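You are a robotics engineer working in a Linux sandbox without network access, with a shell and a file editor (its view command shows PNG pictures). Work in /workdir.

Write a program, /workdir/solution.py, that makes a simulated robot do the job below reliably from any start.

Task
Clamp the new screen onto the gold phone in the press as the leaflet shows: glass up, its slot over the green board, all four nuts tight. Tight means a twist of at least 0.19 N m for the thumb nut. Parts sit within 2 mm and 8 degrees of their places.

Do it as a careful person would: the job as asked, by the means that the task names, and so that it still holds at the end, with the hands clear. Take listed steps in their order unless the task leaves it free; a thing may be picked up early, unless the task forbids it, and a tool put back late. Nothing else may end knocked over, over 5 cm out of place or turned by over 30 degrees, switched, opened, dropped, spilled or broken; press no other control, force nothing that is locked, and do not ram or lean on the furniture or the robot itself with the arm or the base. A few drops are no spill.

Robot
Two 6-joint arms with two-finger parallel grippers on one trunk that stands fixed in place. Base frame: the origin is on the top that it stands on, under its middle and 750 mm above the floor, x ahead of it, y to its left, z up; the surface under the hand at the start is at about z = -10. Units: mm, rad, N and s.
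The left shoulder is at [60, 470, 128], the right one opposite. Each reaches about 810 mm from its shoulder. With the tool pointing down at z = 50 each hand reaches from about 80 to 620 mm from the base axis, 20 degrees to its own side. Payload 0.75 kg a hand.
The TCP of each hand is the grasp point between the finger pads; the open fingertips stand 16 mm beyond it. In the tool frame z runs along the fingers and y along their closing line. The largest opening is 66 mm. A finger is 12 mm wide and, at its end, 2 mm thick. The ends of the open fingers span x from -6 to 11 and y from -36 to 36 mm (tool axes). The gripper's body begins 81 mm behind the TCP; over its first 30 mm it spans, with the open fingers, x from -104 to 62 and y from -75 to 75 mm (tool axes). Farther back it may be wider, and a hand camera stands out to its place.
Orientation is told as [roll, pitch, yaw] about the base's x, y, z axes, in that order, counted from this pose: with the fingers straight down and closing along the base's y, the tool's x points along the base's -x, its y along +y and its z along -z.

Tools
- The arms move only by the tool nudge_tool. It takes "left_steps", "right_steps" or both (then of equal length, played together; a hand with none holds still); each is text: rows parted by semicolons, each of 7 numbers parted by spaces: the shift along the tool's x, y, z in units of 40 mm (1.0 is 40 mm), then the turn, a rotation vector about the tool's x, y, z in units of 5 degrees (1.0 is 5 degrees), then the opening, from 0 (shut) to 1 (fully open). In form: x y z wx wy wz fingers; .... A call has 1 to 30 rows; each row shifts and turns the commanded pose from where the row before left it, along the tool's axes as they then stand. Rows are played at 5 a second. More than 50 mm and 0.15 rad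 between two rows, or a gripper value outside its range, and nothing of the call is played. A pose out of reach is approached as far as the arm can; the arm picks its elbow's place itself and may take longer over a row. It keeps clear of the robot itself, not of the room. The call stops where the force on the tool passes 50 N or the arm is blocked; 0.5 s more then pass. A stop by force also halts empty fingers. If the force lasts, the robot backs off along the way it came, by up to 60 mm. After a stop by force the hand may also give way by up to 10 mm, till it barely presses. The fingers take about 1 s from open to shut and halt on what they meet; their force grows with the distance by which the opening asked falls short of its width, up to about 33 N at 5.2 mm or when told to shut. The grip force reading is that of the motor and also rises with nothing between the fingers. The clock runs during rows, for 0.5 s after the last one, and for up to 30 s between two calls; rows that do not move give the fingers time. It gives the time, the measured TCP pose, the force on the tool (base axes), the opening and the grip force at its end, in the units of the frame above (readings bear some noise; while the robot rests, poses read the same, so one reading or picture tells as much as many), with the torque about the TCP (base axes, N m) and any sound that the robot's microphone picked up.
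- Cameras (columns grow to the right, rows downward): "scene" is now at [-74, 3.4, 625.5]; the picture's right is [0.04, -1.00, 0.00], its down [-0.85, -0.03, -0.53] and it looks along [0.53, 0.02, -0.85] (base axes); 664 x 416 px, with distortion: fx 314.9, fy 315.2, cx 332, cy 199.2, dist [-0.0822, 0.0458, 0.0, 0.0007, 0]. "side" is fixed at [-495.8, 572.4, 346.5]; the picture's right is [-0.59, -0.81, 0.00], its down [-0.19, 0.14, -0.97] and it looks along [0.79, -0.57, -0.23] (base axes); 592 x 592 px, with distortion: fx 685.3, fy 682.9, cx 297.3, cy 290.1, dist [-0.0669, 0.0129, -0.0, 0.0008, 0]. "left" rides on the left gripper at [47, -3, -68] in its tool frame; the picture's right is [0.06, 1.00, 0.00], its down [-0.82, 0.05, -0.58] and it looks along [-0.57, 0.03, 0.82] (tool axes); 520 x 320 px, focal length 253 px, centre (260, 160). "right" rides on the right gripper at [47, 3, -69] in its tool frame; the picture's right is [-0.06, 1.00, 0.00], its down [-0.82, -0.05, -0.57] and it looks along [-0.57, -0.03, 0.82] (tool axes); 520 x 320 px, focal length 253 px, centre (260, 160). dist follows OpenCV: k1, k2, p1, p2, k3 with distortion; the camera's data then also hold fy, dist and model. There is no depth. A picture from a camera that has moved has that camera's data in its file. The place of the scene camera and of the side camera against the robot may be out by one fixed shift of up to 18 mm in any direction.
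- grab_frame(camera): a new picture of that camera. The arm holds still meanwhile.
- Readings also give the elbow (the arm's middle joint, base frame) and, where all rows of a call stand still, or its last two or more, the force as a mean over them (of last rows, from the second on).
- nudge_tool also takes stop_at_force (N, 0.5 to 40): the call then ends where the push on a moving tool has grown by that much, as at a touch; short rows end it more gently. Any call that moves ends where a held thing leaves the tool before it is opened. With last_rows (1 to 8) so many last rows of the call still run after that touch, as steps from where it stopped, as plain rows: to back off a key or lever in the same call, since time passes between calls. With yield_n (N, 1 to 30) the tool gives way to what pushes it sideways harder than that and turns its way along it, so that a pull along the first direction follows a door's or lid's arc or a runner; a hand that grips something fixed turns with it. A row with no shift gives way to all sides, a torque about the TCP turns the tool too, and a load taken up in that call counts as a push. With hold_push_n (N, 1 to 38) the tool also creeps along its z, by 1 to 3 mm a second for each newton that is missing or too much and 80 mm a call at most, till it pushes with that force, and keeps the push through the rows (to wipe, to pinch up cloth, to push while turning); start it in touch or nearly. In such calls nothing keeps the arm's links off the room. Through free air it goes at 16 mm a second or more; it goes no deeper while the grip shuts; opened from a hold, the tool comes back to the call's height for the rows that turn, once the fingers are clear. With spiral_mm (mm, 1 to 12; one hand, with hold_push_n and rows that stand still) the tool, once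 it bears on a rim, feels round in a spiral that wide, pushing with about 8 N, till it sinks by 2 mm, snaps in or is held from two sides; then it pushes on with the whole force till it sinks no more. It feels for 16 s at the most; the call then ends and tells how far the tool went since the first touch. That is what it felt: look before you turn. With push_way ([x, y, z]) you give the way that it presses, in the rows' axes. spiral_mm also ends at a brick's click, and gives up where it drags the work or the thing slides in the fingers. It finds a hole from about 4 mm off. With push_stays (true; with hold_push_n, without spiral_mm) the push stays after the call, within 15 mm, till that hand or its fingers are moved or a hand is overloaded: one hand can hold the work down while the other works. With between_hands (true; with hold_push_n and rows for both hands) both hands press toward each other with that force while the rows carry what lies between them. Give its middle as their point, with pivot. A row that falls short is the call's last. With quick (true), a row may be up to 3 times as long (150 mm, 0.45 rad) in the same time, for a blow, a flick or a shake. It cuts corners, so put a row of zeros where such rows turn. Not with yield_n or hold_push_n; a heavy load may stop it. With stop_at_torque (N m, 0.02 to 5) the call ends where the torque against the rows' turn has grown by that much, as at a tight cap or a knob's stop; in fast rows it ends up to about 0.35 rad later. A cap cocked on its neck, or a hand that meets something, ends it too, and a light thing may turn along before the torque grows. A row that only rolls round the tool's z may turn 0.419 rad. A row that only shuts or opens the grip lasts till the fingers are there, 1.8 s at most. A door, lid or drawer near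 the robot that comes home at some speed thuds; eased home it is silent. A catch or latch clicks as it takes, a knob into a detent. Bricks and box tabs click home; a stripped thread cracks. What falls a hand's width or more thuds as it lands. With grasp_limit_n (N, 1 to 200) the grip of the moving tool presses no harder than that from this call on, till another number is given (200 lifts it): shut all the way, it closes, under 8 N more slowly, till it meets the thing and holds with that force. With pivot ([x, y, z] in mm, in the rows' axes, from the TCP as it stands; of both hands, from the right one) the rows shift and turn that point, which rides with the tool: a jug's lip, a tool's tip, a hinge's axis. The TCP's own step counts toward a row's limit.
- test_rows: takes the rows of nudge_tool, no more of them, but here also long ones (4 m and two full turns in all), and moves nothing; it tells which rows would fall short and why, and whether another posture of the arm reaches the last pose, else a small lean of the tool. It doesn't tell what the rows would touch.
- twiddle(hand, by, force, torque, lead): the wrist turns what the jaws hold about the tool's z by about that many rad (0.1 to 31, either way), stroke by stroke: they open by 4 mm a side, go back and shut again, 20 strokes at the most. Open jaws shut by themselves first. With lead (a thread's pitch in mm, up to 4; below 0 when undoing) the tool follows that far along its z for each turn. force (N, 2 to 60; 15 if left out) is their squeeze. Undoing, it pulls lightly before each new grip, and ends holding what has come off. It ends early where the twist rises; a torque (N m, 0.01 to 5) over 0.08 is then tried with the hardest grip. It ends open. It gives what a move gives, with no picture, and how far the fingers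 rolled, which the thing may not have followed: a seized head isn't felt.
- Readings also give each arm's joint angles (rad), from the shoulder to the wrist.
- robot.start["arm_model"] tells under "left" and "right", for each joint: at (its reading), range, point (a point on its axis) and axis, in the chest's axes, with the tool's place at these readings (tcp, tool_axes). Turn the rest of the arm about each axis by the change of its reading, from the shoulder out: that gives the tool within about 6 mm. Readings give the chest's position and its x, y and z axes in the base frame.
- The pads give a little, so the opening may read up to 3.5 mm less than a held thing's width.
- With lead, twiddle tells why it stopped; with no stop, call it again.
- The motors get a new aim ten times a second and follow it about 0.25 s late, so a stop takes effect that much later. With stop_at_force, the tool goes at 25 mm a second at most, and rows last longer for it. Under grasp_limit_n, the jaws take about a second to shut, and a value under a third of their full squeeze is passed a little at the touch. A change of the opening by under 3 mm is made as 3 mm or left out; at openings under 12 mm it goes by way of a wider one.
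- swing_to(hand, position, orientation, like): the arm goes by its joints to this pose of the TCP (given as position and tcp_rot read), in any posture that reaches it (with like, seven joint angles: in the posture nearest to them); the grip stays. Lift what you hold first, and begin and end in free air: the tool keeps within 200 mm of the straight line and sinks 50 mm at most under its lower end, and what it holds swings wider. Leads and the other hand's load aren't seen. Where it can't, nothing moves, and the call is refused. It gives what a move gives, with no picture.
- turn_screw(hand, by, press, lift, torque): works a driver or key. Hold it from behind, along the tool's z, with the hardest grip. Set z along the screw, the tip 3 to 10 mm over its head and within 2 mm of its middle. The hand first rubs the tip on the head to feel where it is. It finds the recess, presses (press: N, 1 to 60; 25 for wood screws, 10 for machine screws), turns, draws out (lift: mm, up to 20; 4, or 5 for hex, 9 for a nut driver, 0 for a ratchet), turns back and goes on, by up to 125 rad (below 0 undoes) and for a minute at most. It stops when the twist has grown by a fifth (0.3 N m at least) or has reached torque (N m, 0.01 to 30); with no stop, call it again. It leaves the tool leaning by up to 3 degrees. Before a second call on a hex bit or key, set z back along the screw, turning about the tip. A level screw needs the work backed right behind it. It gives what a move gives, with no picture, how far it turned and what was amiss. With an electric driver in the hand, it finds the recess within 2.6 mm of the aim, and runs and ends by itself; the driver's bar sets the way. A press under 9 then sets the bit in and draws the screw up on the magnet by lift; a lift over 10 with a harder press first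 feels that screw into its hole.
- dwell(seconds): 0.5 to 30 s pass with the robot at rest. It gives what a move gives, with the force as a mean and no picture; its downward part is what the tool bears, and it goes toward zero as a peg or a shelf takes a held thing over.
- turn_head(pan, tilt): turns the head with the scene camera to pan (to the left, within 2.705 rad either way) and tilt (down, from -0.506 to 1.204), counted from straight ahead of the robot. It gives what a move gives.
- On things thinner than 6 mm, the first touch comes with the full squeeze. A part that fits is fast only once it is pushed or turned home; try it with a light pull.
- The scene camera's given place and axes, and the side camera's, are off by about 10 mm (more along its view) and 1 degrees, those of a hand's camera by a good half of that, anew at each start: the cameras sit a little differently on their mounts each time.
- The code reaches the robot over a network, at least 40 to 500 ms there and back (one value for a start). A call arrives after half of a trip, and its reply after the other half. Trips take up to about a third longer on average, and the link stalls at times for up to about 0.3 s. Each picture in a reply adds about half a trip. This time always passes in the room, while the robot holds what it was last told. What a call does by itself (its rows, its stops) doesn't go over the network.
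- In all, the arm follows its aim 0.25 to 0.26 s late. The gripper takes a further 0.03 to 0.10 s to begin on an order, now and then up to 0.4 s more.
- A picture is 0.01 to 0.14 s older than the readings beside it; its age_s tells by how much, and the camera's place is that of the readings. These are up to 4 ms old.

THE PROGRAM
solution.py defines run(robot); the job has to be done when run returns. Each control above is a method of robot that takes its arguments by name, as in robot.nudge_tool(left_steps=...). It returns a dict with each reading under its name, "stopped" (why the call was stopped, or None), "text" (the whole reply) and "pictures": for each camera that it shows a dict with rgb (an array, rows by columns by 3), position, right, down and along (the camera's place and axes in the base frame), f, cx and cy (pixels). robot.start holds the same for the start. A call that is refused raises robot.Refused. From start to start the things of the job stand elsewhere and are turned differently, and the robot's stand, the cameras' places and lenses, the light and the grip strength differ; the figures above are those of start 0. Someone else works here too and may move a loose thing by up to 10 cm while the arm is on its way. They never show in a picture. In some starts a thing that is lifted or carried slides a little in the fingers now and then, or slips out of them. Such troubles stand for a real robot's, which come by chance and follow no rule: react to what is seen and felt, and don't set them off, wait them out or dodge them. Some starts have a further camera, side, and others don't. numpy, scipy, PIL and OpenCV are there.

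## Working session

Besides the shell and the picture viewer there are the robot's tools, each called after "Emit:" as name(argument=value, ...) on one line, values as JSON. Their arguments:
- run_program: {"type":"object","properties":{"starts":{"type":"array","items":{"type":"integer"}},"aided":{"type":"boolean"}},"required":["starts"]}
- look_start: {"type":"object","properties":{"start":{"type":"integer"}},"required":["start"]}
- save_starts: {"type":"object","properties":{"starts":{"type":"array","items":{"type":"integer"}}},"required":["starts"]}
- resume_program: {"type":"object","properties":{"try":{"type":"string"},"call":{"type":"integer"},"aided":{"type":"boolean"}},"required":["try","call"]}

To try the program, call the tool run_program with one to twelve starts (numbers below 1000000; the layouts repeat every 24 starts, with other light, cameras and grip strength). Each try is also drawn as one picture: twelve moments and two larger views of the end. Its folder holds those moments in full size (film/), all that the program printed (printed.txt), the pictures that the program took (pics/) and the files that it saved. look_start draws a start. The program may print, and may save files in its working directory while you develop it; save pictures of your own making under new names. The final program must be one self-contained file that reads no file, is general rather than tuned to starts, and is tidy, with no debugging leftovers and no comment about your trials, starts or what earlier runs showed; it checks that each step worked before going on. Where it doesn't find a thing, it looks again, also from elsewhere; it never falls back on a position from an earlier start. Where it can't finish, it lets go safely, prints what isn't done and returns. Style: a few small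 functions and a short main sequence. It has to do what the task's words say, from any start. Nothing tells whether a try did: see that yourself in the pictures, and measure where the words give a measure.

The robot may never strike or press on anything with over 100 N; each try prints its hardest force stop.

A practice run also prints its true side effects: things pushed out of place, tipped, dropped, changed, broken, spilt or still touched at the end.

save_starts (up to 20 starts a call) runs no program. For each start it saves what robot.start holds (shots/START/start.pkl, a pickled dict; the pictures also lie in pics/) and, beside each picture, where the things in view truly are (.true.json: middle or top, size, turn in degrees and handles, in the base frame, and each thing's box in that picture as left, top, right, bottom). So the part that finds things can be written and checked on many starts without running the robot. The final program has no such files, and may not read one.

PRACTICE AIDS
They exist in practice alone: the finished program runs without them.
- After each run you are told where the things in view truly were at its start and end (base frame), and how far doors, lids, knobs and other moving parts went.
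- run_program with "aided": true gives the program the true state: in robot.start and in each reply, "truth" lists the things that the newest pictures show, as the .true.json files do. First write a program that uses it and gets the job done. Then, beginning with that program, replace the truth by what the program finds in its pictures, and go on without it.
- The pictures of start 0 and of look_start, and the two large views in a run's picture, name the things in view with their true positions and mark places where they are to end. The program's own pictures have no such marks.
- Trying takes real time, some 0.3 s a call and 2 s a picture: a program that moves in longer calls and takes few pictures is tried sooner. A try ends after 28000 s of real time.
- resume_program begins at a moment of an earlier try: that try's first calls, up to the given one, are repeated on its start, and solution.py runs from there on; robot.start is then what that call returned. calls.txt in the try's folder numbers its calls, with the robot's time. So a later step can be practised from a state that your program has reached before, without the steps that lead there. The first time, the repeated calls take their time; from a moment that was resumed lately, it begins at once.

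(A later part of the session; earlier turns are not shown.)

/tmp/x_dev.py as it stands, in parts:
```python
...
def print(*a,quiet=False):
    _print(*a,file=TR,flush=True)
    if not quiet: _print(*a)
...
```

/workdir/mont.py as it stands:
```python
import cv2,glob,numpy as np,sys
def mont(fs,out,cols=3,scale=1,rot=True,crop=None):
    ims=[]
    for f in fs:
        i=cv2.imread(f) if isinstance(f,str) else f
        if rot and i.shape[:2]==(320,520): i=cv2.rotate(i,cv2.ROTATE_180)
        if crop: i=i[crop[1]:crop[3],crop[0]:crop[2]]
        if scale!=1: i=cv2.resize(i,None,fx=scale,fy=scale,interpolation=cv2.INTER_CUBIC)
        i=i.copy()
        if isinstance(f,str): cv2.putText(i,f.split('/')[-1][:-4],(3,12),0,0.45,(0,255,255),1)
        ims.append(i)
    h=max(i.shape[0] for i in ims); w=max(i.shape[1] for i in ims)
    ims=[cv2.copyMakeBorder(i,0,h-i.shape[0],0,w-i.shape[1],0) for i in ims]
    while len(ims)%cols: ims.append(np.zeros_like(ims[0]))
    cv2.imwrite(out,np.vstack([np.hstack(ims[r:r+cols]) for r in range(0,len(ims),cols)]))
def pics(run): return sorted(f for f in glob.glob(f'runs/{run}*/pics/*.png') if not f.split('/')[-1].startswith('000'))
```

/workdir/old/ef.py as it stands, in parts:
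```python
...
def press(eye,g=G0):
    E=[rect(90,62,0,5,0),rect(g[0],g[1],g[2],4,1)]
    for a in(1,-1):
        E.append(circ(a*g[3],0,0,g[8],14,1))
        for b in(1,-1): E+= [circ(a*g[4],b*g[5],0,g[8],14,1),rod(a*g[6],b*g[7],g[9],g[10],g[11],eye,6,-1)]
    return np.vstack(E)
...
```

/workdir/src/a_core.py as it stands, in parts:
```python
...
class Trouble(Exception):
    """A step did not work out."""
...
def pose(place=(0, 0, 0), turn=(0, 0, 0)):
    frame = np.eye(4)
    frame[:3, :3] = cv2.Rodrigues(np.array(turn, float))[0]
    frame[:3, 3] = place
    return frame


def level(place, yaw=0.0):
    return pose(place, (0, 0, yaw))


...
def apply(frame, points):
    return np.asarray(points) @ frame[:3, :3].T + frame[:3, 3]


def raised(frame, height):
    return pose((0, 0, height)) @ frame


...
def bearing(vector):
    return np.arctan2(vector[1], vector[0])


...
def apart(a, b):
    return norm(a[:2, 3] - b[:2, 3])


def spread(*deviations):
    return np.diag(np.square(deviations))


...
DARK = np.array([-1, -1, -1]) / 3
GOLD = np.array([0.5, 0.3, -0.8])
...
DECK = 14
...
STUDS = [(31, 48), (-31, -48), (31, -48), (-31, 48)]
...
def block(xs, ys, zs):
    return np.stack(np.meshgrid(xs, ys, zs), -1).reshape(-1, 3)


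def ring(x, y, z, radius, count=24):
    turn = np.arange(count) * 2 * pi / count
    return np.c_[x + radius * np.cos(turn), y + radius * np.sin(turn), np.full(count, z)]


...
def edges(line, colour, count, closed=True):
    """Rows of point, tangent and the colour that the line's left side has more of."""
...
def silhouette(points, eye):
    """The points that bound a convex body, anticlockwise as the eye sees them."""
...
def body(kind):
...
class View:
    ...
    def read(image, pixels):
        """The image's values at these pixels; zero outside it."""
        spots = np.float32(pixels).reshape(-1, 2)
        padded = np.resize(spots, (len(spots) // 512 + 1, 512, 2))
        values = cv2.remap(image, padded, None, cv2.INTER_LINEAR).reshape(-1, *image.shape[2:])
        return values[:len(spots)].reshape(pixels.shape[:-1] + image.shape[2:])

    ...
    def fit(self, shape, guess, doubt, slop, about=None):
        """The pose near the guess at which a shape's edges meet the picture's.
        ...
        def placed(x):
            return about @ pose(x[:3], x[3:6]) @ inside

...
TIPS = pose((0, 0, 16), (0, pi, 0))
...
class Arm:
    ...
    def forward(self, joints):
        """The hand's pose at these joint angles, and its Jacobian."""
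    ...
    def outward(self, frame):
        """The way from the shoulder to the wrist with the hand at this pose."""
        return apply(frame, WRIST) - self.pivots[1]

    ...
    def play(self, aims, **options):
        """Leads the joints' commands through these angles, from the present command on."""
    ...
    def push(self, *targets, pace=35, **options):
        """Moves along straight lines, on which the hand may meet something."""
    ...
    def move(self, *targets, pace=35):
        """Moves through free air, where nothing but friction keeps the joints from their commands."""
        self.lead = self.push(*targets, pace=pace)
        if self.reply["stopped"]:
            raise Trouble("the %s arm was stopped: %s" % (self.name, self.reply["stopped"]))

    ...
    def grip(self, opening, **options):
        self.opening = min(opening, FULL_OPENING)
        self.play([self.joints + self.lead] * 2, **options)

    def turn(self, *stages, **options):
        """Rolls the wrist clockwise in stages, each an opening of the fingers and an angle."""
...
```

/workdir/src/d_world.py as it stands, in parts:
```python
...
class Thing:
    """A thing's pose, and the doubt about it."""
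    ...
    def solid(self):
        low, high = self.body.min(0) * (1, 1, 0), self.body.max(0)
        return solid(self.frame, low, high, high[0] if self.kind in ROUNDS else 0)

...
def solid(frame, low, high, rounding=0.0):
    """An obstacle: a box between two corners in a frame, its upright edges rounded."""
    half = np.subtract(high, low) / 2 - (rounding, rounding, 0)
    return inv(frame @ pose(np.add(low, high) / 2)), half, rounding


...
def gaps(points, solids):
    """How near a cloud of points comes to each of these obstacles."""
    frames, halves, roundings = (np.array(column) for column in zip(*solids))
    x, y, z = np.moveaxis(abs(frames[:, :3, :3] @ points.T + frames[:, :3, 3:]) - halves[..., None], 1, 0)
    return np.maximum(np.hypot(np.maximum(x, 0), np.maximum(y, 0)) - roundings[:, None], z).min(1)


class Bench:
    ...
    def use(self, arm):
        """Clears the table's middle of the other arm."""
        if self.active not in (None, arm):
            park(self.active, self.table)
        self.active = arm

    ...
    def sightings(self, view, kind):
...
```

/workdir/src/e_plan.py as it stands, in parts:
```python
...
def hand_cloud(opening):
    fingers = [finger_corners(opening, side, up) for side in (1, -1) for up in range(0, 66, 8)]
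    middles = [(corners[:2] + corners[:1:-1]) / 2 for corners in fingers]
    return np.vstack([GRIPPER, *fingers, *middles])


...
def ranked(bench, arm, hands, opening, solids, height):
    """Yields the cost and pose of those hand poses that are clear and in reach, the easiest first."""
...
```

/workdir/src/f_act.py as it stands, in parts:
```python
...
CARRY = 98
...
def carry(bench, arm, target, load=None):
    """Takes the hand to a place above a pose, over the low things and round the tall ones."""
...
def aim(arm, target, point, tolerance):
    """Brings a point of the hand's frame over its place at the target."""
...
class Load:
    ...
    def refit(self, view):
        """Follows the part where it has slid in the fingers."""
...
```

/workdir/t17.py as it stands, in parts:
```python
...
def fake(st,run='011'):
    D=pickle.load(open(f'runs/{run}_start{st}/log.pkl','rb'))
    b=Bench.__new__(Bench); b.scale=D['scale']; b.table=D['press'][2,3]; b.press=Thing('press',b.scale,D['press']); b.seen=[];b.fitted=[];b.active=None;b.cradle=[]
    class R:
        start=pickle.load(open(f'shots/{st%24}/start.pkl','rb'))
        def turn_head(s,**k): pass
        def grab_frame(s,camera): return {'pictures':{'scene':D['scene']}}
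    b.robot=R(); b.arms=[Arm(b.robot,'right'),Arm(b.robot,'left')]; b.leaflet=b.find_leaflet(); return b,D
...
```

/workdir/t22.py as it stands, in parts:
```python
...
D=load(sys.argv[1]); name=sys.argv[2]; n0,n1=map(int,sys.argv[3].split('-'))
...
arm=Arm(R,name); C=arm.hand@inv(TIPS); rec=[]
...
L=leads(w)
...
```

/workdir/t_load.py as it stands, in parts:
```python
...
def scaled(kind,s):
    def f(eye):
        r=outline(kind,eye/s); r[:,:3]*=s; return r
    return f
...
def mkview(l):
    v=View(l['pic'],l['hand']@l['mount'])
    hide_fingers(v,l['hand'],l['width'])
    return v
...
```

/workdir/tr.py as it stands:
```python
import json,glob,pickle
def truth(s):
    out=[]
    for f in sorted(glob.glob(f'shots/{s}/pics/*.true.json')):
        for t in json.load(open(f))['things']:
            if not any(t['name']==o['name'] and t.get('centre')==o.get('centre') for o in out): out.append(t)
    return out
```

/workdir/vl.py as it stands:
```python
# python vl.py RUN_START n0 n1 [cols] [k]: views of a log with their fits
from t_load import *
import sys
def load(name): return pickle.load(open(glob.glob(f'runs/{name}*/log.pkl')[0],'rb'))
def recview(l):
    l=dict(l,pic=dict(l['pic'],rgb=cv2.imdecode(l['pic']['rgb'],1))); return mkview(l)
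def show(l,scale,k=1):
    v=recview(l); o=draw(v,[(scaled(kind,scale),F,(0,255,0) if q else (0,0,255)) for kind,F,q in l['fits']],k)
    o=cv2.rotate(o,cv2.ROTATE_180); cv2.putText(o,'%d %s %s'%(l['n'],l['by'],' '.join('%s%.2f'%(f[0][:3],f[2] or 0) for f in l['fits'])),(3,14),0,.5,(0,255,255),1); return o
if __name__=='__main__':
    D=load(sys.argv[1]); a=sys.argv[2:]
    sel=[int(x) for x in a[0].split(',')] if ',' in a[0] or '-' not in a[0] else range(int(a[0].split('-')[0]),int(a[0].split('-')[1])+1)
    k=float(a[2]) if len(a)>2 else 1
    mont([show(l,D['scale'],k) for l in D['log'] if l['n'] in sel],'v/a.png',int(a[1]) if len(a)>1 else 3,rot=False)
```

Emit:
resume_program(try="019_start17", call=535, aided=true)

```text
start 17: the program ran to its end; ended at 1578 s after 212 calls; force stops 0; side effects: press rack was pushed out of place; picture: runs/023_start17/film.png
truly, at the start (base frame, mm): press base middle [283.0, -45.0, 30.0], turned -92.0 degrees; brass peg middle [339.0, 108.0, 11.0], turned -125.0 degrees; brass peg middle [177.0, -16.0, 11.0], turned -6.0 degrees; brass peg middle [386.0, -13.0, 11.0], turned -120.0 degrees; brass peg middle [84.0, 130.0, 11.0], turned -56.0 degrees; brass peg middle [468.0, 16.0, 11.0], turned -67.0 degrees; brass peg middle [115.0, -45.0, 11.0], turned -115.0 degrees; gold phone middle [129.0, -214.0, -3.0], turned -60.0 degrees; new screen middle [275.0, -284.0, 4.0], turned 15.0 degrees; blue rubber pad middle [247.0, -419.0, -4.0], turned 96.0 degrees; pressure plate middle [433.0, -466.0, -2.0], turned -107.0 degrees; red clamp bar middle [452.0, -187.0, -2.0], turned -178.0 degrees; red clamp bar middle [385.0, -304.0, -2.0], turned -170.0 degrees; yellow washer middle [424.0, -63.0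, -4.0], turned -21.0 degrees; yellow washer middle [71.0, 138.0, -4.0], turned -25.0 degrees; yellow washer middle [132.0, 154.0, -4.0], turned 63.0 degrees
truly, at the end (base frame, mm): press base middle [342.0, 26.0, 30.0], turned 111.0 degrees; brass peg middle [367.0, -42.0, 16.0], turned 96.0 degrees; brass peg middle [325.0, -36.0, 16.0], turned -135.0 degrees; brass peg middle [358.0, 90.0, 16.0], turned 157.0 degrees; brass peg middle [287.0, 62.0, 16.0], turned 142.0 degrees; brass peg middle [316.0, 94.0, 16.0], turned -174.0 degrees; brass peg middle [396.0, -9.0, 16.0], turned 26.0 degrees; gold phone middle [341.0, 26.0, 14.0], turned 111.0 degrees; new screen middle [342.0, 27.0, 20.0], turned 111.0 degrees; blue rubber pad middle [341.0, 26.0, 24.0], turned -69.0 degrees; pressure plate middle [343.0, 26.0, 32.0], turned 111.0 degrees; red clamp bar middle [329.0, 57.0, 43.0], turned -69.0 degrees; red clamp bar middle [354.0, -5.0, 43.0], turned -69.0 degrees; yellow washer middle [401.0, 14.0, 51.0], turned -167.0 degrees; yellow washer middle [283.0, 39.0, 51.0], turned 149.0 degrees; yellow washer middle [307.0, -23.0, 52.0], turned -80.0 degrees
round at 601
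l [0.13, 0.14, 0.07, 0.13, 0.14] 0.83 nut [29.  48.7 47.1] hand [-0.5  0.8  2. ] 1165.5 906
r [0.12, 0.15, 0.13, 0.14, 0.09] 0.75 nut [-32.8 -46.   48.2] hand [-0.2 -0.1  2.4] 1231.6 1005
r [0.12, 0.13, 0.16, 0.12, 0.12] 0.60 nut [ 28.8 -46.9  49.9] hand [-1.4  2.2 10.9] 1290.2 1108
r [0.13, 0.16, 0.11, 0.13, 0.09] 0.73 nut [-32.6  51.   46.5] hand [-0.8 -0.6 -1. ] 1353.6 1208
round at 661
r [0.1] 0.68 nut [29.2 49.2 45.6] hand [-1.2 -0.7  4.1] 1380.6 1239
r [0.13] 0.67 nut [-34.4 -45.4  46.8] hand [-0.5 -0.2  1.6] 1408.4 1279
r [0.14] 0.67 nut [ 27.9 -46.9  47.9] hand [-1.1 -0.5  5.5] 1441.1 1325
r [0.13] 0.63 nut [-32.3  50.6  46. ] hand [ 0.4 -2.   5.4] 1466.5 1362
round at 707
   !! stopped 715 nudge_tool stopped in row 22 (right hand): the held thing left the tool; the commanded pose is now the measured one
r [0.02] 0.00 nut [29.3 48.1 45.1] hand [9.3 5.5 3.6] 1495.2 1408
r [0.19] 0.67 nut [-37.1 -44.4  46.4] hand [-0.9 -0.1  7.3] 1523.1 1452
   !! stopped 735 nudge_tool stopped in row 22 (right hand): the held thing left the tool; the commanded pose is now the measured one
r [0.0] 0.00 nut [ 25.2 -44.9  44.6] hand [17.8 25.6  8.4] 1550.7 1514
r [0.11] 0.00 nut [-31.   48.   45.5] hand [0.4 1.4 4.4] 1577.7 1528
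   TROUBLE 747 tw done
end: fitted 20 call 747 t 1528 clock 1577.7
```

```bash
cd /workdir
python - <<'E'
from t_load import *
from tr import truth
for st in range(24):
    T=truth(st); p=[t for t in T if t['name']=='press base'][0]; s=p['size'][0]/180
    F=level(p['centre'],np.radians(p['yaw'])); S=apply(F,[(x*s,y*s,0) for x,y in STUDS]); S=S[np.argsort(S[:,1])]
    print(st,p['centre'][:2],p['yaw'],'R',norm(S[:,:2]-(60,-470),axis=1).round(),'L',norm(S[:,:2]-(60,470),axis=1).round())
E
```

```text
0 [305.0, 21.0] -90.0 R [502. 545. 557. 597.] L [518. 560. 464. 510.]
1 [211.0, -217.0] 5.0 R [235. 278. 321. 355.] L [750. 758. 650. 659.]
2 [179.0, 31.0] -174.0 R [464. 484. 549. 567.] L [495. 504. 407. 417.]
3 [229.0, 64.0] 1.0 R [506. 527. 596. 614.] L [474. 494. 385. 410.]
4 [245.0, -78.0] -95.0 R [424. 387. 483. 450.] L [629. 591. 572. 530.]
5 [168.0, -61.0] -109.0 R [393. 400. 451. 458.] L [591. 547. 542. 494.]
6 [258.0, -45.0] 5.0 R [415. 447. 496. 523.] L [589. 604. 500. 518.]
7 [275.0, -86.0] -98.0 R [432. 394. 489. 456.] L [649. 603. 595. 544.]
8 [288.0, -22.0] -91.0 R [499. 457. 550. 512.] L [589. 551. 538. 497.]
9 [263.0, -115.0] -92.0 R [408. 357. 464. 419.] L [670. 635. 610. 571.]
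10 [287.0, 31.0] -85.0 R [502. 549. 556. 599.] L [507. 540. 450. 487.]
11 [286.0, -55.0] -96.0 R [466. 428. 519. 486.] L [621. 578. 571. 523.]
12 [254.0, -18.0] -90.0 R [485. 443. 506. 544.] L [576. 540. 477. 517.]
13 [297.0, -30.0] -92.0 R [497. 451. 550. 510.] L [604. 562. 551. 504.]
14 [280.0, -117.0] -79.0 R [363. 429. 410. 469.] L [650. 665. 591. 607.]
15 [191.0, -33.0] 171.0 R [412. 402. 512. 504.] L [580. 556. 489. 460.]
16 [227.0, -18.0] -92.0 R [471. 441. 525. 498.] L [560. 530. 507. 473.]
17 [283.0, -45.0] -92.0 R [476. 430. 532. 491.] L [613. 572. 557. 511.]
18 [301.0, -6.0] -94.0 R [517. 478. 569. 535.] L [583. 538. 534. 485.]
19 [247.0, 2.0] -94.0 R [496. 468. 550. 524.] L [550. 513. 500. 460.]
20 [201.0, 17.0] -137.0 R [460. 512. 508. 555.] L [527. 504. 449. 422.]
21 [258.0, -29.0] -89.0 R [435. 479. 495. 534.] L [552. 585. 491. 528.]
22 [294.0, 11.0] -89.0 R [483. 532. 545. 588.] L [526. 568. 464. 512.]
23 [341.0, -26.0] 81.0 R [519. 477. 576. 538.] L [627. 567. 579. 514.]
```

```bash
cd /workdir && cat t22.py | head -40
```

```text
from vl import *
D=load(sys.argv[1]); name=sys.argv[2]; n0,n1=map(int,sys.argv[3].split('-'))
class R: start=D['states'][0]['start']
arm=Arm(R,name); C=arm.hand@inv(TIPS); rec=[]
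for n,k,a,o in D['calls']:
    if name+'_steps' in a:
        for r in a[name+'_steps'].split(';'):
            r=np.array(r.split(),float); C=C@pose(r[:3]*40,r[3:6]*np.radians(5))
        j0=arm.joints; arm.note(o); rec.append((n,C@TIPS,j0,arm.joints,len(a[name+'_steps'].split(';'))))
def leads(w): return np.array([arm.solve(pose(w[:3],w[3:])@C,j)-j for n,C,j0,j,_ in rec])*1000
w=least_squares(lambda w:leads(w).ravel(),np.zeros(6),x_scale=[1,1,1,.003,.003,.003],loss='soft_l1',f_scale=5,max_nfev=6).x; print(w*[1,1,1,1000,1000,1000])
L=leads(w)
for (n,C,j0,j,nr),l in zip(rec,L):
    if n0<=n<=n1: print(n,nr,'moved',' '.join('%5d'%x for x in (j-j0)*1000),' lead',' '.join('%5.1f'%x for x in l),'r %d'%norm(arm.outward(arm.forward(j)[0])[:2]))
```

```bash
cd /workdir && cat > t24.py <<'E'
import sys; sys.argv=['', '013', sys.argv[1], '0-0']
exec(open('t22.py').read())
O={n:o for n,k,a,o in D['calls']}; TQ=[]
for n,C,j0,j,nr in rec:
    F,J=arm.forward(j); f=np.array(O[n][name+'_wrist_force']); t=np.array(O[n][name+'_wrist_torque'])+np.cross(F[:3,2]*.016,f)
    TQ.append(-(J[:3].T@f/1000+J[3:].T@t))
TQ=np.array(TQ)
for i in range(6):
    p=np.polyfit(L[:,i]/1000,TQ[:,i],1); print(i,'k %.0f off %.2f'%tuple(p),'corr %.2f'%np.corrcoef(L[:,i],TQ[:,i])[0,1],'tq sd %.2f'%TQ[:,i].std(),'res %.2f'%(TQ[:,i]-np.polyval(p,L[:,i]/1000)).std(),'lead mean %.1f sd %.1f'%(L[:,i].mean(),L[:,i].std()))
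E
python t24.py right; python t24.py left
```

```text
[ 2.71  3.87  3.56 11.34 -9.78 -0.5 ]
0 k 45 off -0.00 corr 0.54 tq sd 0.35 res 0.29 lead mean -0.1 sd 4.2
1 k 38 off 0.60 corr 0.39 tq sd 1.46 res 1.34 lead mean -8.9 sd 15.1
2 k 109 off 1.20 corr 0.56 tq sd 2.12 res 1.75 lead mean -6.3 sd 11.0
3 k 8 off -0.01 corr 0.20 tq sd 0.18 res 0.17 lead mean 0.7 sd 4.2
4 k -44 off 0.15 corr -0.19 tq sd 1.65 res 1.62 lead mean -3.1 sd 7.0
5 k 11 off -0.01 corr 0.71 tq sd 0.09 res 0.07 lead mean 1.7 sd 6.0
[ 3.02 -2.26  1.73 -8.21 -9.65  1.36]
0 k 27 off -0.05 corr 0.32 tq sd 0.34 res 0.33 lead mean 0.1 sd 4.1
1 k 60 off 0.56 corr 0.48 tq sd 1.40 res 1.23 lead mean -5.5 sd 11.1
2 k 136 off 0.33 corr 0.59 tq sd 2.04 res 1.64 lead mean -2.8 sd 8.9
3 k 10 off 0.01 corr 0.32 tq sd 0.15 res 0.14 lead mean 0.4 sd 4.8
4 k -16 off -0.26 corr -0.07 tq sd 1.36 res 1.35 lead mean -2.7 sd 6.0
5 k 11 off 0.01 corr 0.72 tq sd 0.10 res 0.07 lead mean 0.2 sd 6.3
```

```bash
cd /workdir && cat > x_tw.py <<'E'

def sweep(nut):
    """The space that a hand needs to turn a nut at this pose."""
    tiers = [(50, 0, 50), (88, 50, 85), (128, 85, 165), (80, 165, 300)]
    return [solid(nut, (-radius, -radius, low), (radius, radius, high), radius) for radius, low, high in tiers]


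def hold_down(bench, arm, nut):
    """Presses a corner of the press onto the table, out of the way of the hand that turns this nut."""
    if bench.holder is arm and gaps(apply(arm.hand, hand_cloud(0)), sweep(nut)).min() > -5:
        return
    let_up(bench)
    corners = apply(bench.press.frame, block((-76, 76), (-46, 46), DECK + 14) * bench.scale)
    hands = [pose(corner, (tilt * np.cos(way), tilt * np.sin(way), 0)) @ level((0, 0, 0), yaw)
             for corner, tilt, way, yaw in product(corners, (0.3, 0.5, 0.7, 0.85), *[np.arange(12) * pi / 6] * 2)]
    solids = bench.solids() + sweep(nut) + [thing.solid() for thing in bench.placed()]
    cost, hand = next(ranked(bench, arm, hands, 0, solids, CARRY))
    print('hold',arm.name,cost,hand[:3,3],hand[:3,2])
    arm.opening = 0
    carry(bench, arm, hand)
    arm.move(raised(hand, 25))
    arm.push(raised(hand, -6))
    arm.grip(0, hold_push_n=12, push_stays=True, push_way=list(-(arm.hand @ inv(TIPS))[2, :3]))
    print('held',arm.reply[arm.name+'_wrist_force'],arm.reply.get(arm.name+'_mean force'),(arm.hand-hand)[:3,3],arm.reply['text'].split('head pan')[1][:300])
    bench.holder, bench.active = arm, None


def let_up(bench):
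    arm, bench.holder = bench.holder, None
    if arm:
        bench.use(arm)
        arm.move(raised(arm.hand, 70))


def visit(b,seat):
    nut=Thing('nut',b.scale,b.press.frame@seat)
    arm=min(b.arms,key=lambda a:norm(a.outward(nut.frame))-25*(a is b.active))
    hold_down(b,[a for a in b.arms if a is not arm][0],nut.frame)
    def look():
        nut.doubt=spread(1,1,5,.003,.003,.06); v=arm.look(); q=nut.refit(v,6)
        return '%.2f nut %s hand %s'%(q,apply(inv(b.press.frame),nut.frame[:3,3])/b.scale-(0,0,DECK),apply(inv(arm.hand),nut.frame[:3,3]))
    t=lambda:level(nut.frame[:3,3]-(0,0,0),bearing(arm.outward(nut.frame)))
    arm.opening=26*b.scale+14
    carry(b,arm,raised(t(),40)); arm.move(raised(t(),20)); look(); aim(arm,t(),(0,0,0),1.2); arm.push(raised(arm.hand,t()[2,3]-arm.hand[2,3]))
    arm.play([arm.joints]*2); print(arm.name,'F',arm.reply[arm.name+'_wrist_force'])
    return arm,look
def TQ(arm): return arm.reply[arm.name+'_wrist_torque'][2]
def leave(b,arm,look):
    arm.grip(26*b.scale+14); o=look(); arm.move(raised(arm.hand,b.table+100-arm.hand[2,3])); return o
def tw(b):
    b.holder=None
    seats=[s for k,s in b.fitted if k=='nut']
    for i,top in ((0,.3),(2,.3),(1,.3),(3,.45),(0,.9)):
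        arm,look=visit(b,raised(seats[i],-6.3))
        arm.turn((26*b.scale+14,arm.side*arm.joints[5]-2.69)); t0=TQ(arm); arm.turn((26*b.scale+14,.1)); print('friction',t0,TQ(arm))
        arm.grip(0,grasp_limit_n=200); r0=arm.joints[5]; out=[]; step=.15
        for k in range(34):
            arm.turn((0,step)); out.append('%.2f:%.2f'%(abs(arm.joints[5]-r0),TQ(arm)))
            if TQ(arm)>.2: step=.04
            if TQ(arm)>top or arm.reply['stopped']: break
        print(' '.join(out)); print(leave(b,arm,look),G['clock'],'%.0f'%(time.time()-T0))
    let_up(b)
    raise Trouble('done')
E
./dev "resume=('/workdir/runs/023_start17/log.pkl',707),fix='tw(b)'" x_tw.py
```

```text
1292 solution.py
```

Emit:
resume_program(try="023_start17", call=707, aided=true)

```text
start 17: the program ran to its end; ended at 1889 s after 235 calls; force stops 0; side effects: none; picture: runs/024_start17/film.png
truly, at the start (base frame, mm): press base middle [283.0, -45.0, 30.0], turned -92.0 degrees; brass peg middle [339.0, 108.0, 11.0], turned -125.0 degrees; brass peg middle [177.0, -16.0, 11.0], turned -6.0 degrees; brass peg middle [386.0, -13.0, 11.0], turned -120.0 degrees; brass peg middle [84.0, 130.0, 11.0], turned -56.0 degrees; brass peg middle [468.0, 16.0, 11.0], turned -67.0 degrees; brass peg middle [115.0, -45.0, 11.0], turned -115.0 degrees; gold phone middle [129.0, -214.0, -3.0], turned -60.0 degrees; new screen middle [275.0, -284.0, 4.0], turned 15.0 degrees; blue rubber pad middle [247.0, -419.0, -4.0], turned 96.0 degrees; pressure plate middle [433.0, -466.0, -2.0], turned -107.0 degrees; red clamp bar middle [452.0, -187.0, -2.0], turned -178.0 degrees; red clamp bar middle [385.0, -304.0, -2.0], turned -170.0 degrees; yellow washer middle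 [424.0, -63.0, -4.0], turned -21.0 degrees; yellow washer middle [71.0, 138.0, -4.0], turned -25.0 degrees; yellow washer middle [132.0, 154.0, -4.0], turned 63.0 degrees
truly, at the end (base frame, mm): press base middle [282.0, -47.0, 30.0], turned -93.0 degrees; brass peg middle [285.0, 26.0, 16.0], turned -107.0 degrees; brass peg middle [323.0, 3.0, 16.0], turned 21.0 degrees; brass peg middle [240.0, -98.0, 16.0], turned -47.0 degrees; brass peg middle [317.0, -102.0, 16.0], turned -85.0 degrees; brass peg middle [278.0, -119.0, 16.0], turned -18.0 degrees; brass peg middle [246.0, 8.0, 16.0], turned -178.0 degrees; gold phone middle [282.0, -46.0, 14.0], turned -93.0 degrees; new screen middle [281.0, -47.0, 20.0], turned -94.0 degrees; blue rubber pad middle [282.0, -47.0, 24.0], turned 87.0 degrees; pressure plate middle [281.0, -46.0, 32.0], turned -93.0 degrees; red clamp bar middle [280.0, -80.0, 43.0], turned 87.0 degrees; red clamp bar middle [283.0, -15.0, 43.0], turned 87.0 degrees; yellow washer middle [233.0, -12.0, 51.0], turned -14.0 degrees; yellow washer middle [330.0, -82.0, 51.0], turned -55.0 degrees; yellow washer middle [333.0, -17.0, 51.0], turned 74.0 degrees
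7 0.4 0.7]
held [0.1, 0.4, 4.5] [-0.31, 0.97, 3.04] [  0.3  -0.7 -12.9] , tilt: [0.002, 1.0]
right F [-2.3, -4.9, -2.9]
friction -0.09 0.09
0.14:0.20 0.29:0.19 0.44:0.21 0.48:0.19 0.52:0.17 0.56:0.20 0.60:0.20 0.64:0.17 0.69:0.16 0.72:0.23 0.76:0.21 0.80:0.20 0.84:0.19 0.88:0.19 0.92:0.17 0.96:0.24 1.00:0.26 1.04:0.26 1.08:0.26 1.12:0.27 1.16:0.27 1.20:0.26 1.24:0.25 1.28:0.30 1.32:0.28 1.36:0.27 1.40:0.22 1.44:0.26 1.48:0.25 1.52:0.28 1.55:0.27 1.60:0.27 1.63:0.29 1.69:0.22
0.67 nut [29.6 47.7 45.2] hand [ 1.2  0.4 -1.6] 1561.7 992
hold left 3.3024043981096782 [244.4  41.6  23.7] [-0.7  0.4  0.7]
held [0.0, 0.4, 6.9] [-0.44, -0.26, 4.88] [  1.5  -0.8 -13.2] , tilt: [0.002, 1.0]
right F [1.4, 2.3, -1.0]
friction -0.1 0.16
0.14:0.18 0.29:0.16 0.44:0.19 0.59:0.22 0.63:0.20 0.68:0.13 0.71:0.22 0.75:0.22 0.79:0.18 0.83:0.24 0.87:0.26 0.91:0.23 0.95:0.24 0.99:0.24 1.03:0.25 1.07:0.26 1.11:0.26 1.15:0.22 1.19:0.27 1.23:0.23 1.27:0.26 1.31:0.25 1.36:0.27 1.39:0.27 1.43:0.26 1.47:0.28 1.51:0.24 1.55:0.31
0.73 nut [ 27.5 -48.1  46.7] hand [-0.5 -2.1  2.8] 1655.0 1335
right F [-0.6, -0.1, -1.8]
friction -0.07 0.13
0.14:0.14 0.29:0.18 0.44:0.17 0.59:0.14 0.75:0.18 0.90:0.15 1.04:0.14 1.19:0.22 1.23:0.21 1.27:0.23 1.31:0.24 1.35:0.28 1.39:0.25 1.43:0.21 1.47:0.25 1.51:0.22 1.55:0.26 1.59:0.20 1.63:0.27 1.67:0.24 1.71:0.31
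0.63 nut [-35.4 -46.5  48.2] hand [-0.2  0.1  1.9] 1708.7 1541
right F [0.5, 1.3, -2.5]
friction -0.12 0.1
0.14:0.20 0.30:0.13 0.44:0.16 0.60:0.16 0.74:0.17 0.90:0.17 1.04:0.22 1.08:0.20 1.13:0.22 1.16:0.17 1.20:0.15 1.25:0.15 1.29:0.16 1.33:0.17 1.37:0.22 1.40:0.17 1.44:0.20 1.48:0.19 1.53:0.22 1.56:0.25 1.60:0.22 1.64:0.18 1.68:0.20 1.72:0.21 1.76:0.28 1.80:0.23 1.84:0.20 1.88:0.26 1.92:0.26 1.96:0.27 2.00:0.24 2.04:0.29 2.08:0.30 2.12:0.31
0.80 nut [-33.   49.7  46.7] hand [-0.7  0.1 -3.1] 1781.5 1848
hold left 3.079151405383184 [341.7  39.3  23.7] [0.7 0.4 0.7]
held [-4.6, 2.4, 5.9] [-2.6, 2.02, 3.21] [ -0.4  -0.7 -12.7] , tilt: [0.002, 1.0]
right F [-2.0, -5.3, -2.0]
friction -0.09 0.09
0.13:0.29 0.18:0.32 0.22:0.34 0.26:0.34 0.29:0.38 0.34:0.33 0.38:0.36 0.41:0.36 0.46:0.30 0.49:0.38 0.54:0.40 0.57:0.41 0.62:0.46 0.65:0.41 0.69:0.46 0.74:0.34 0.77:0.40 0.81:0.44 0.86:0.41 0.89:0.42 0.94:0.42 0.97:0.45 1.01:0.43 1.05:0.48 1.09:0.45 1.14:0.46 1.17:0.49 1.21:0.50 1.25:0.64 1.29:0.68 1.33:0.66 1.37:0.60 1.41:0.61 1.46:0.41
0.68 nut [29.8 47.7 44.9] hand [ 0.3 -1.1  3.8] 1879.2 2203
   TROUBLE 942 tw done
end: fitted 20 call 942 t 2233 clock 1888.8
```

```bash
cd /workdir
python - <<'E'
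import pickle,numpy as np
L=pickle.load(open('runs/024_start17/log.pkl','rb'))
for n,k,a,o in L['calls']:
    if n<730 or n%20==0: print(n,k[:5],[x for x in a if 'steps' in x],o.get('clock'),o.get('left_position'),o.get('left_wrist_force'),o.get('right_position'))
E
python vl.py 024 708-830 3 1
```

```text
708 nudge ['right_steps'] 1474.0 [297.7, 425.7, 200.9] [-0.3, -0.1, -3.3] [282.0, -375.7, 184.7]
709 nudge ['right_steps'] 1477.2 [297.7, 425.7, 200.9] [0.3, 0.8, -2.5] [291.1, -442.7, 196.0]
710 nudge ['left_steps'] 1482.7 [349.3, 40.9, 101.5] [-11.7, 9.5, -0.3] [291.1, -442.7, 196.0]
711 nudge ['left_steps'] 1484.9 [344.7, 43.8, 52.0] [-0.9, 0.7, 2.5] [291.1, -442.7, 196.0]
712 nudge ['left_steps'] 1486.9 [347.5, 40.8, 29.8] [0.9, 1.0, 2.1] [291.1, -442.7, 196.0]
713 nudge ['left_steps'] 1488.3 [347.5, 39.9, 21.9] [0.1, 0.4, 4.5] [291.2, -442.7, 196.0]
714 nudge ['right_steps'] 1493.6 [346.5, 35.3, 21.7] [-4.2, 2.8, 13.5] [243.1, -19.4, 100.5]
715 nudge ['right_steps'] 1495.5 [346.5, 35.3, 21.7] [-4.0, 4.1, 14.5] [242.5, -18.8, 77.9]
716 grab_ [] None None None None
717 nudge ['right_steps'] 1498.1 [346.5, 35.3, 21.7] [-3.9, 3.9, 13.7] [243.3, -19.3, 77.0]
718 grab_ [] None None None None
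719 nudge ['right_steps'] 1500.9 [346.5, 35.3, 21.7] [-4.2, 4.7, 14.1] [244.0, -19.0, 68.4]
720 nudge ['right_steps'] 1502.3 [346.5, 35.3, 21.7] [-3.9, 4.3, 13.0] [244.4, -19.2, 68.5]
721 nudge ['right_steps'] 1504.9 [346.5, 35.3, 21.7] [-3.9, 4.8, 13.4] [245.0, -18.5, 69.0]
722 nudge ['right_steps'] 1506.5 [346.5, 35.3, 21.7] [-4.1, 4.4, 13.6] [245.4, -17.8, 69.0]
723 nudge ['right_steps'] 1508.5 [346.4, 35.2, 21.7] [-4.0, 3.4, 13.6] [244.7, -18.0, 69.0]
724 nudge ['right_steps'] 1509.9 [346.4, 35.2, 21.7] [-4.3, 3.0, 13.8] [244.8, -18.3, 69.0]
725 nudge ['right_steps'] 1511.3 [346.4, 35.2, 21.7] [-3.9, 4.1, 13.0] [245.0, -18.5, 69.0]
726 nudge ['right_steps'] 1512.8 [346.4, 35.2, 21.7] [-4.6, 4.2, 14.2] [244.9, -18.8, 69.0]
727 nudge ['right_steps'] 1514.2 [346.4, 35.2, 21.6] [-4.0, 3.9, 14.2] [245.0, -18.9, 68.9]
728 nudge ['right_steps'] 1515.6 [346.4, 35.2, 21.7] [-4.5, 3.3, 13.2] [245.0, -19.0, 68.9]
729 nudge ['right_steps'] 1517.0 [346.4, 35.2, 21.6] [-3.8, 3.9, 13.8] [245.0, -19.0, 68.9]
740 nudge ['right_steps'] 1532.5 [346.4, 35.1, 21.6] [-4.1, 4.9, 13.5] [245.0, -19.8, 68.9]
760 nudge ['right_steps'] 1561.7 [346.4, 35.1, 21.6] [-3.5, 3.5, 14.0] [245.9, -17.1, 108.2]
780 nudge ['right_steps'] 1613.8 [231.0, 45.6, 17.8] [-0.4, 3.0, 13.4] [340.3, -24.1, 65.8]
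800 nudge ['right_steps'] 1642.9 [231.1, 45.5, 17.8] [-1.6, 3.6, 14.0] [341.1, -22.3, 65.6]
820 nudge ['right_steps'] 1678.0 [231.1, 45.5, 17.8] [-1.1, 3.2, 13.4] [340.2, -90.2, 69.0]
840 grab_ [] None None None None
860 nudge ['right_steps'] 1740.5 [231.1, 45.5, 17.8] [0.2, 2.1, 14.0] [240.3, -85.4, 72.1]
880 nudge ['right_steps'] 1769.1 [231.2, 45.4, 17.8] [-0.5, 2.3, 13.4] [239.8, -85.8, 71.9]
900 nudge ['right_steps'] 1820.1 [347.3, 35.4, 21.4] [-3.5, 3.2, 13.2] [242.0, -19.3, 61.5]
920 nudge ['right_steps'] 1850.4 [347.3, 35.4, 21.4] [-3.7, 3.7, 13.3] [244.0, -19.5, 62.9]
940 nudge ['right_steps'] 1879.2 [347.3, 35.4, 21.4] [-4.2, 2.8, 12.8] [243.2, -18.5, 105.0]
```

View /workdir/v/a.png

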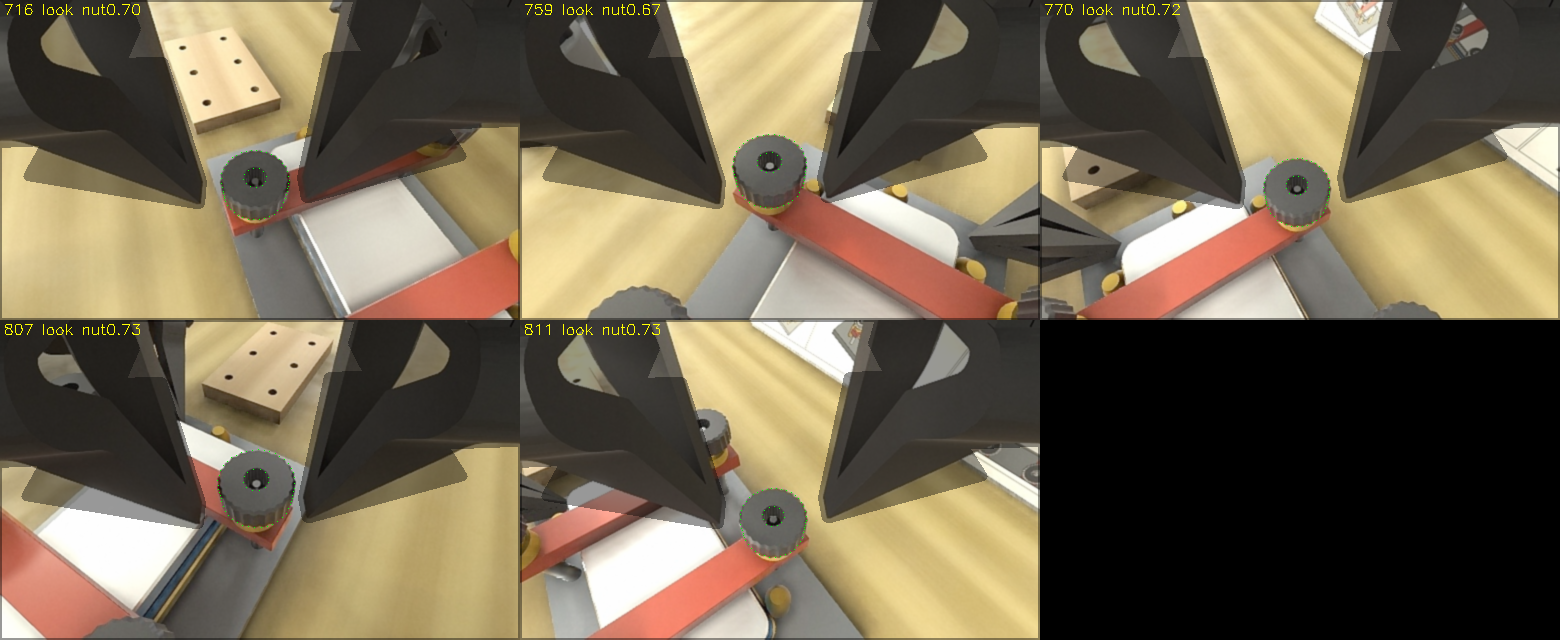

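```bash
cd /workdir && python vl.py 017 305,308,313,321 2 1.5
```

```text
(no output)
```

View /workdir/v/a.png

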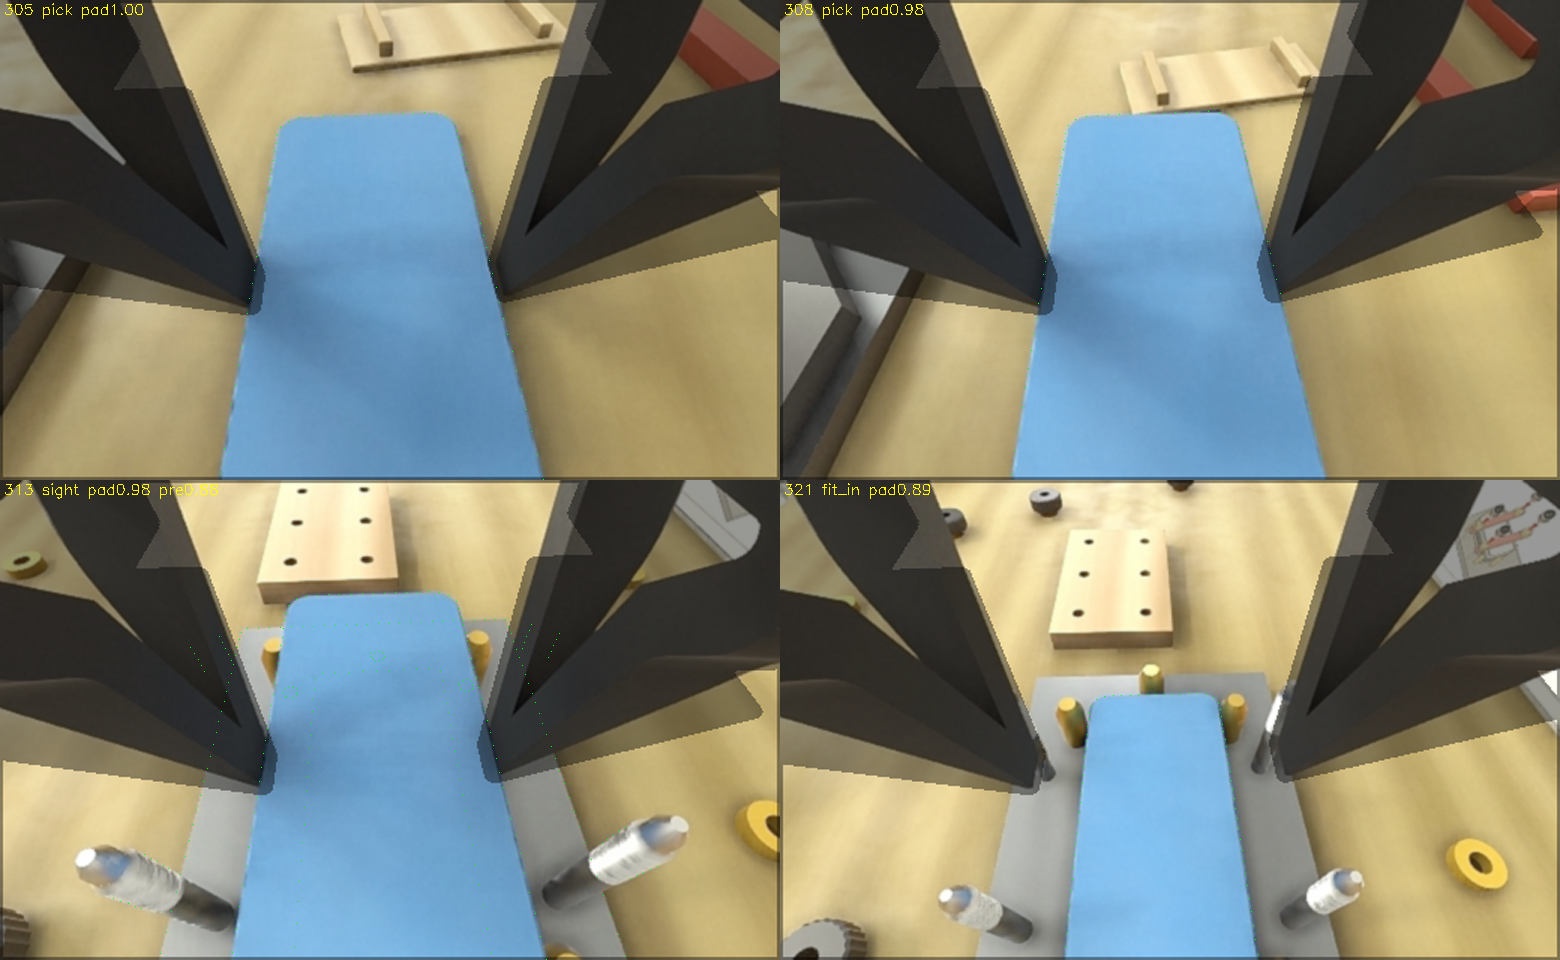

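```bash
cd /workdir && cat > t25.py <<'E'
from vl import *
import t_load
_o=t_load.outline
def mk(mode):
    def outline(kind,eye):
        if kind!='washer' or mode==0: return _o(kind,eye)
        b=body('washer')
        if mode==1: return np.vstack([edges(silhouette(b,eye),GOLD,48),edges(ring(0,0,6,4.3),DARK,12)])
        if mode==2: return np.vstack([edges(silhouette(b,eye),1.5*GOLD,48),edges(ring(0,0,6,4.3),DARK,12)])
    return outline
D=load('019'); s=D['scale']
from t17 import fake
for mode in (0,1,2):
    t_load.outline=mk(mode); print('mode',mode)
    for l in D['log']:
        if l['fits'] and l['fits'][0][0]=='washer':
            v=recview(l); F=l['fits'][0][1]
            G,q,_=v.fit(scaled('washer',s),F,spread(2,.5,1,.005,.02,.005),4,l['hand'])
            print(l['n'],l['by'][0],'%.2f'%q,((inv(l['hand'])@G)-(inv(l['hand'])@F))[:3,3].round(1),end=' | ')
    print()
    for st in (14,17,20,2,7):
        b,S=fake(st); out=[]
        for l in S['log']:
            for t in b.sightings(mkview(l),'washer'):
                near=[o for o in out if apart(o.frame,t.frame)<12]
                if not near: out.append(t)
                else: near[0].quality=max(near[0].quality,t.quality)
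        print(st,np.sort([t.quality for t in out])[::-1][:9])
E
python t25.py
```

```text
mode 0
408 p 0.95 [-0.5 -0.   0.9] | 410 p 0.95 [-0.5  0.   0.8] | 413 p 0.30 [-3.  -0.2  0.4] | 415 s 0.59 [-3.5 -0.5  2.4] | 418 s 0.56 [-3.6 -0.5  2.6] | 430 f 0.80 [-0.2  0.   0.5] | 435 p 0.98 [-0.2 -0.   0.4] | 437 p 1.00 [-0.2 -0.   0.3] | 448 p 0.44 [-0.6 -0.5  0.4] | 450 s 0.37 [-0.7 -0.5  0.5] | 453 s 0.49 [-0.6 -0.5  0.2] | 461 f 0.78 [-0.2 -0.   0.5] | 467 p 0.92 [-0.1 -0.   0.3] | 469 p 0.95 [-0.2 -0.   0.3] | 472 p 0.61 [-2.7  0.2  1.6] | 474 s 0.63 [-2.9  0.   1.9] | 477 s 0.57 [-2.9 -0.   2.2] | 483 f 0.62 [-0.2 -0.1  0.6] | 488 p 0.97 [-0.3 -0.   0.5] | 490 p 0.91 [-0.2 -0.   0.4] | 493 p 0.62 [-2.5  0.1  1.6] | 495 s 0.45 [-2.6  0.   2.8] | 498 s 0.50 [-2.7 -0.1  2.3] | 510 f 0.59 [-0.2 -0.1  0.7] | 
14 [1.   1.   1.   0.4  0.39 0.37]
17 [1.   1.   0.98 0.9 ]
20 [1.   1.   1.   0.7  0.5  0.49 0.44]
2 [0.97 0.95 0.91 0.91]
7 [0.98 0.98 0.97 0.97]
mode 1
408 p 0.72 [ 1.2  0.  -2.4] | 410 p 0.77 [ 1.4 -0.  -2.5] | 413 p 0.85 [-0.3 -0.7  0. ] | 415 s 0.76 [ 0.3 -0.5 -0.8] | 418 s 0.82 [ 0.5 -0.5 -0.9] | 430 f 0.67 [ 0.8 -0.7  0.4] | 435 p 0.80 [ 0.1 -0.2 -1. ] | 437 p 0.82 [-0.7  0.1  1.7] | 448 p 0.88 [-0.6 -0.5  0.4] | 450 s 0.85 [ 0.3 -0.5 -0.6] | 453 s 0.82 [-0.  -0.4 -0.3] | 461 f 0.60 [ 0.6 -0.8  0. ] | 467 p 0.82 [ 1.4  0.2 -2.9] | 469 p 0.75 [ 1.8  0.3 -3.3] | 472 p 0.83 [ 0.7  0.8 -1. ] | 474 s 0.94 [-1.6  0.5  1.8] | 477 s 0.73 [ 0.8  0.7 -1.4] | 483 f 0.67 [0.1 1.  0.4] | 488 p 0.78 [ 1.7  0.3 -3.2] | 490 p 0.83 [ 1.8  0.2 -3.4] | 493 p 0.81 [ 1.   0.9 -1.1] | 495 s 0.72 [ 0.9  0.7 -1.3] | 498 s 0.83 [ 1.2  0.8 -1.6] | 510 f 0.63 [0.6 1.  0.5] | 
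14 [0.96 0.93 0.84 0.39 0.36 0.36]
17 [0.82 0.81 0.55 0.45]
20 [0.96 0.92 0.89 0.68 0.43]
2 [0.55 0.44 0.43]
7 [0.8  0.78 0.75 0.71 0.37]
mode 2
408 p 0.72 [ 1.2  0.  -2.4] | 410 p 0.77 [ 1.4 -0.  -2.5] | 413 p 0.85 [-0.3 -0.7  0. ] | 415 s 0.76 [ 0.3 -0.5 -0.8] | 418 s 0.82 [ 0.5 -0.5 -0.9] | 430 f 0.67 [ 0.8 -0.7  0.4] | 435 p 0.80 [ 0.1 -0.2 -1. ] | 437 p 0.82 [-0.7  0.1  1.7] | 448 p 0.88 [-0.6 -0.5  0.4] | 450 s 0.85 [ 0.3 -0.5 -0.6] | 453 s 0.82 [-0.  -0.4 -0.3] | 461 f 0.60 [ 0.6 -0.8  0. ] | 467 p 0.82 [ 1.4  0.2 -2.9] | 469 p 0.75 [ 1.8  0.3 -3.3] | 472 p 0.83 [ 0.7  0.8 -1. ] | 474 s 0.94 [-1.6  0.5  1.8] | 477 s 0.73 [ 0.8  0.7 -1.4] | 483 f 0.67 [0.1 1.  0.4] | 488 p 0.78 [ 1.7  0.3 -3.2] | 490 p 0.83 [ 1.8  0.2 -3.4] | 493 p 0.81 [ 1.   0.9 -1.1] | 495 s 0.72 [ 0.9  0.7 -1.3] | 498 s 0.83 [ 1.2  0.8 -1.6] | 510 f 0.63 [0.6 1.  0.5] | 
14 [0.98 0.93 0.88 0.42 0.41 0.41 0.38 0.38]
17 [0.87 0.85 0.63 0.52]
20 [0.98 0.94 0.92 0.71 0.43 0.42 0.41 0.36 0.36]
2 [0.62 0.57 0.53 0.42]
7 [0.87 0.82 0.82 0.76 0.39 0.39]
```

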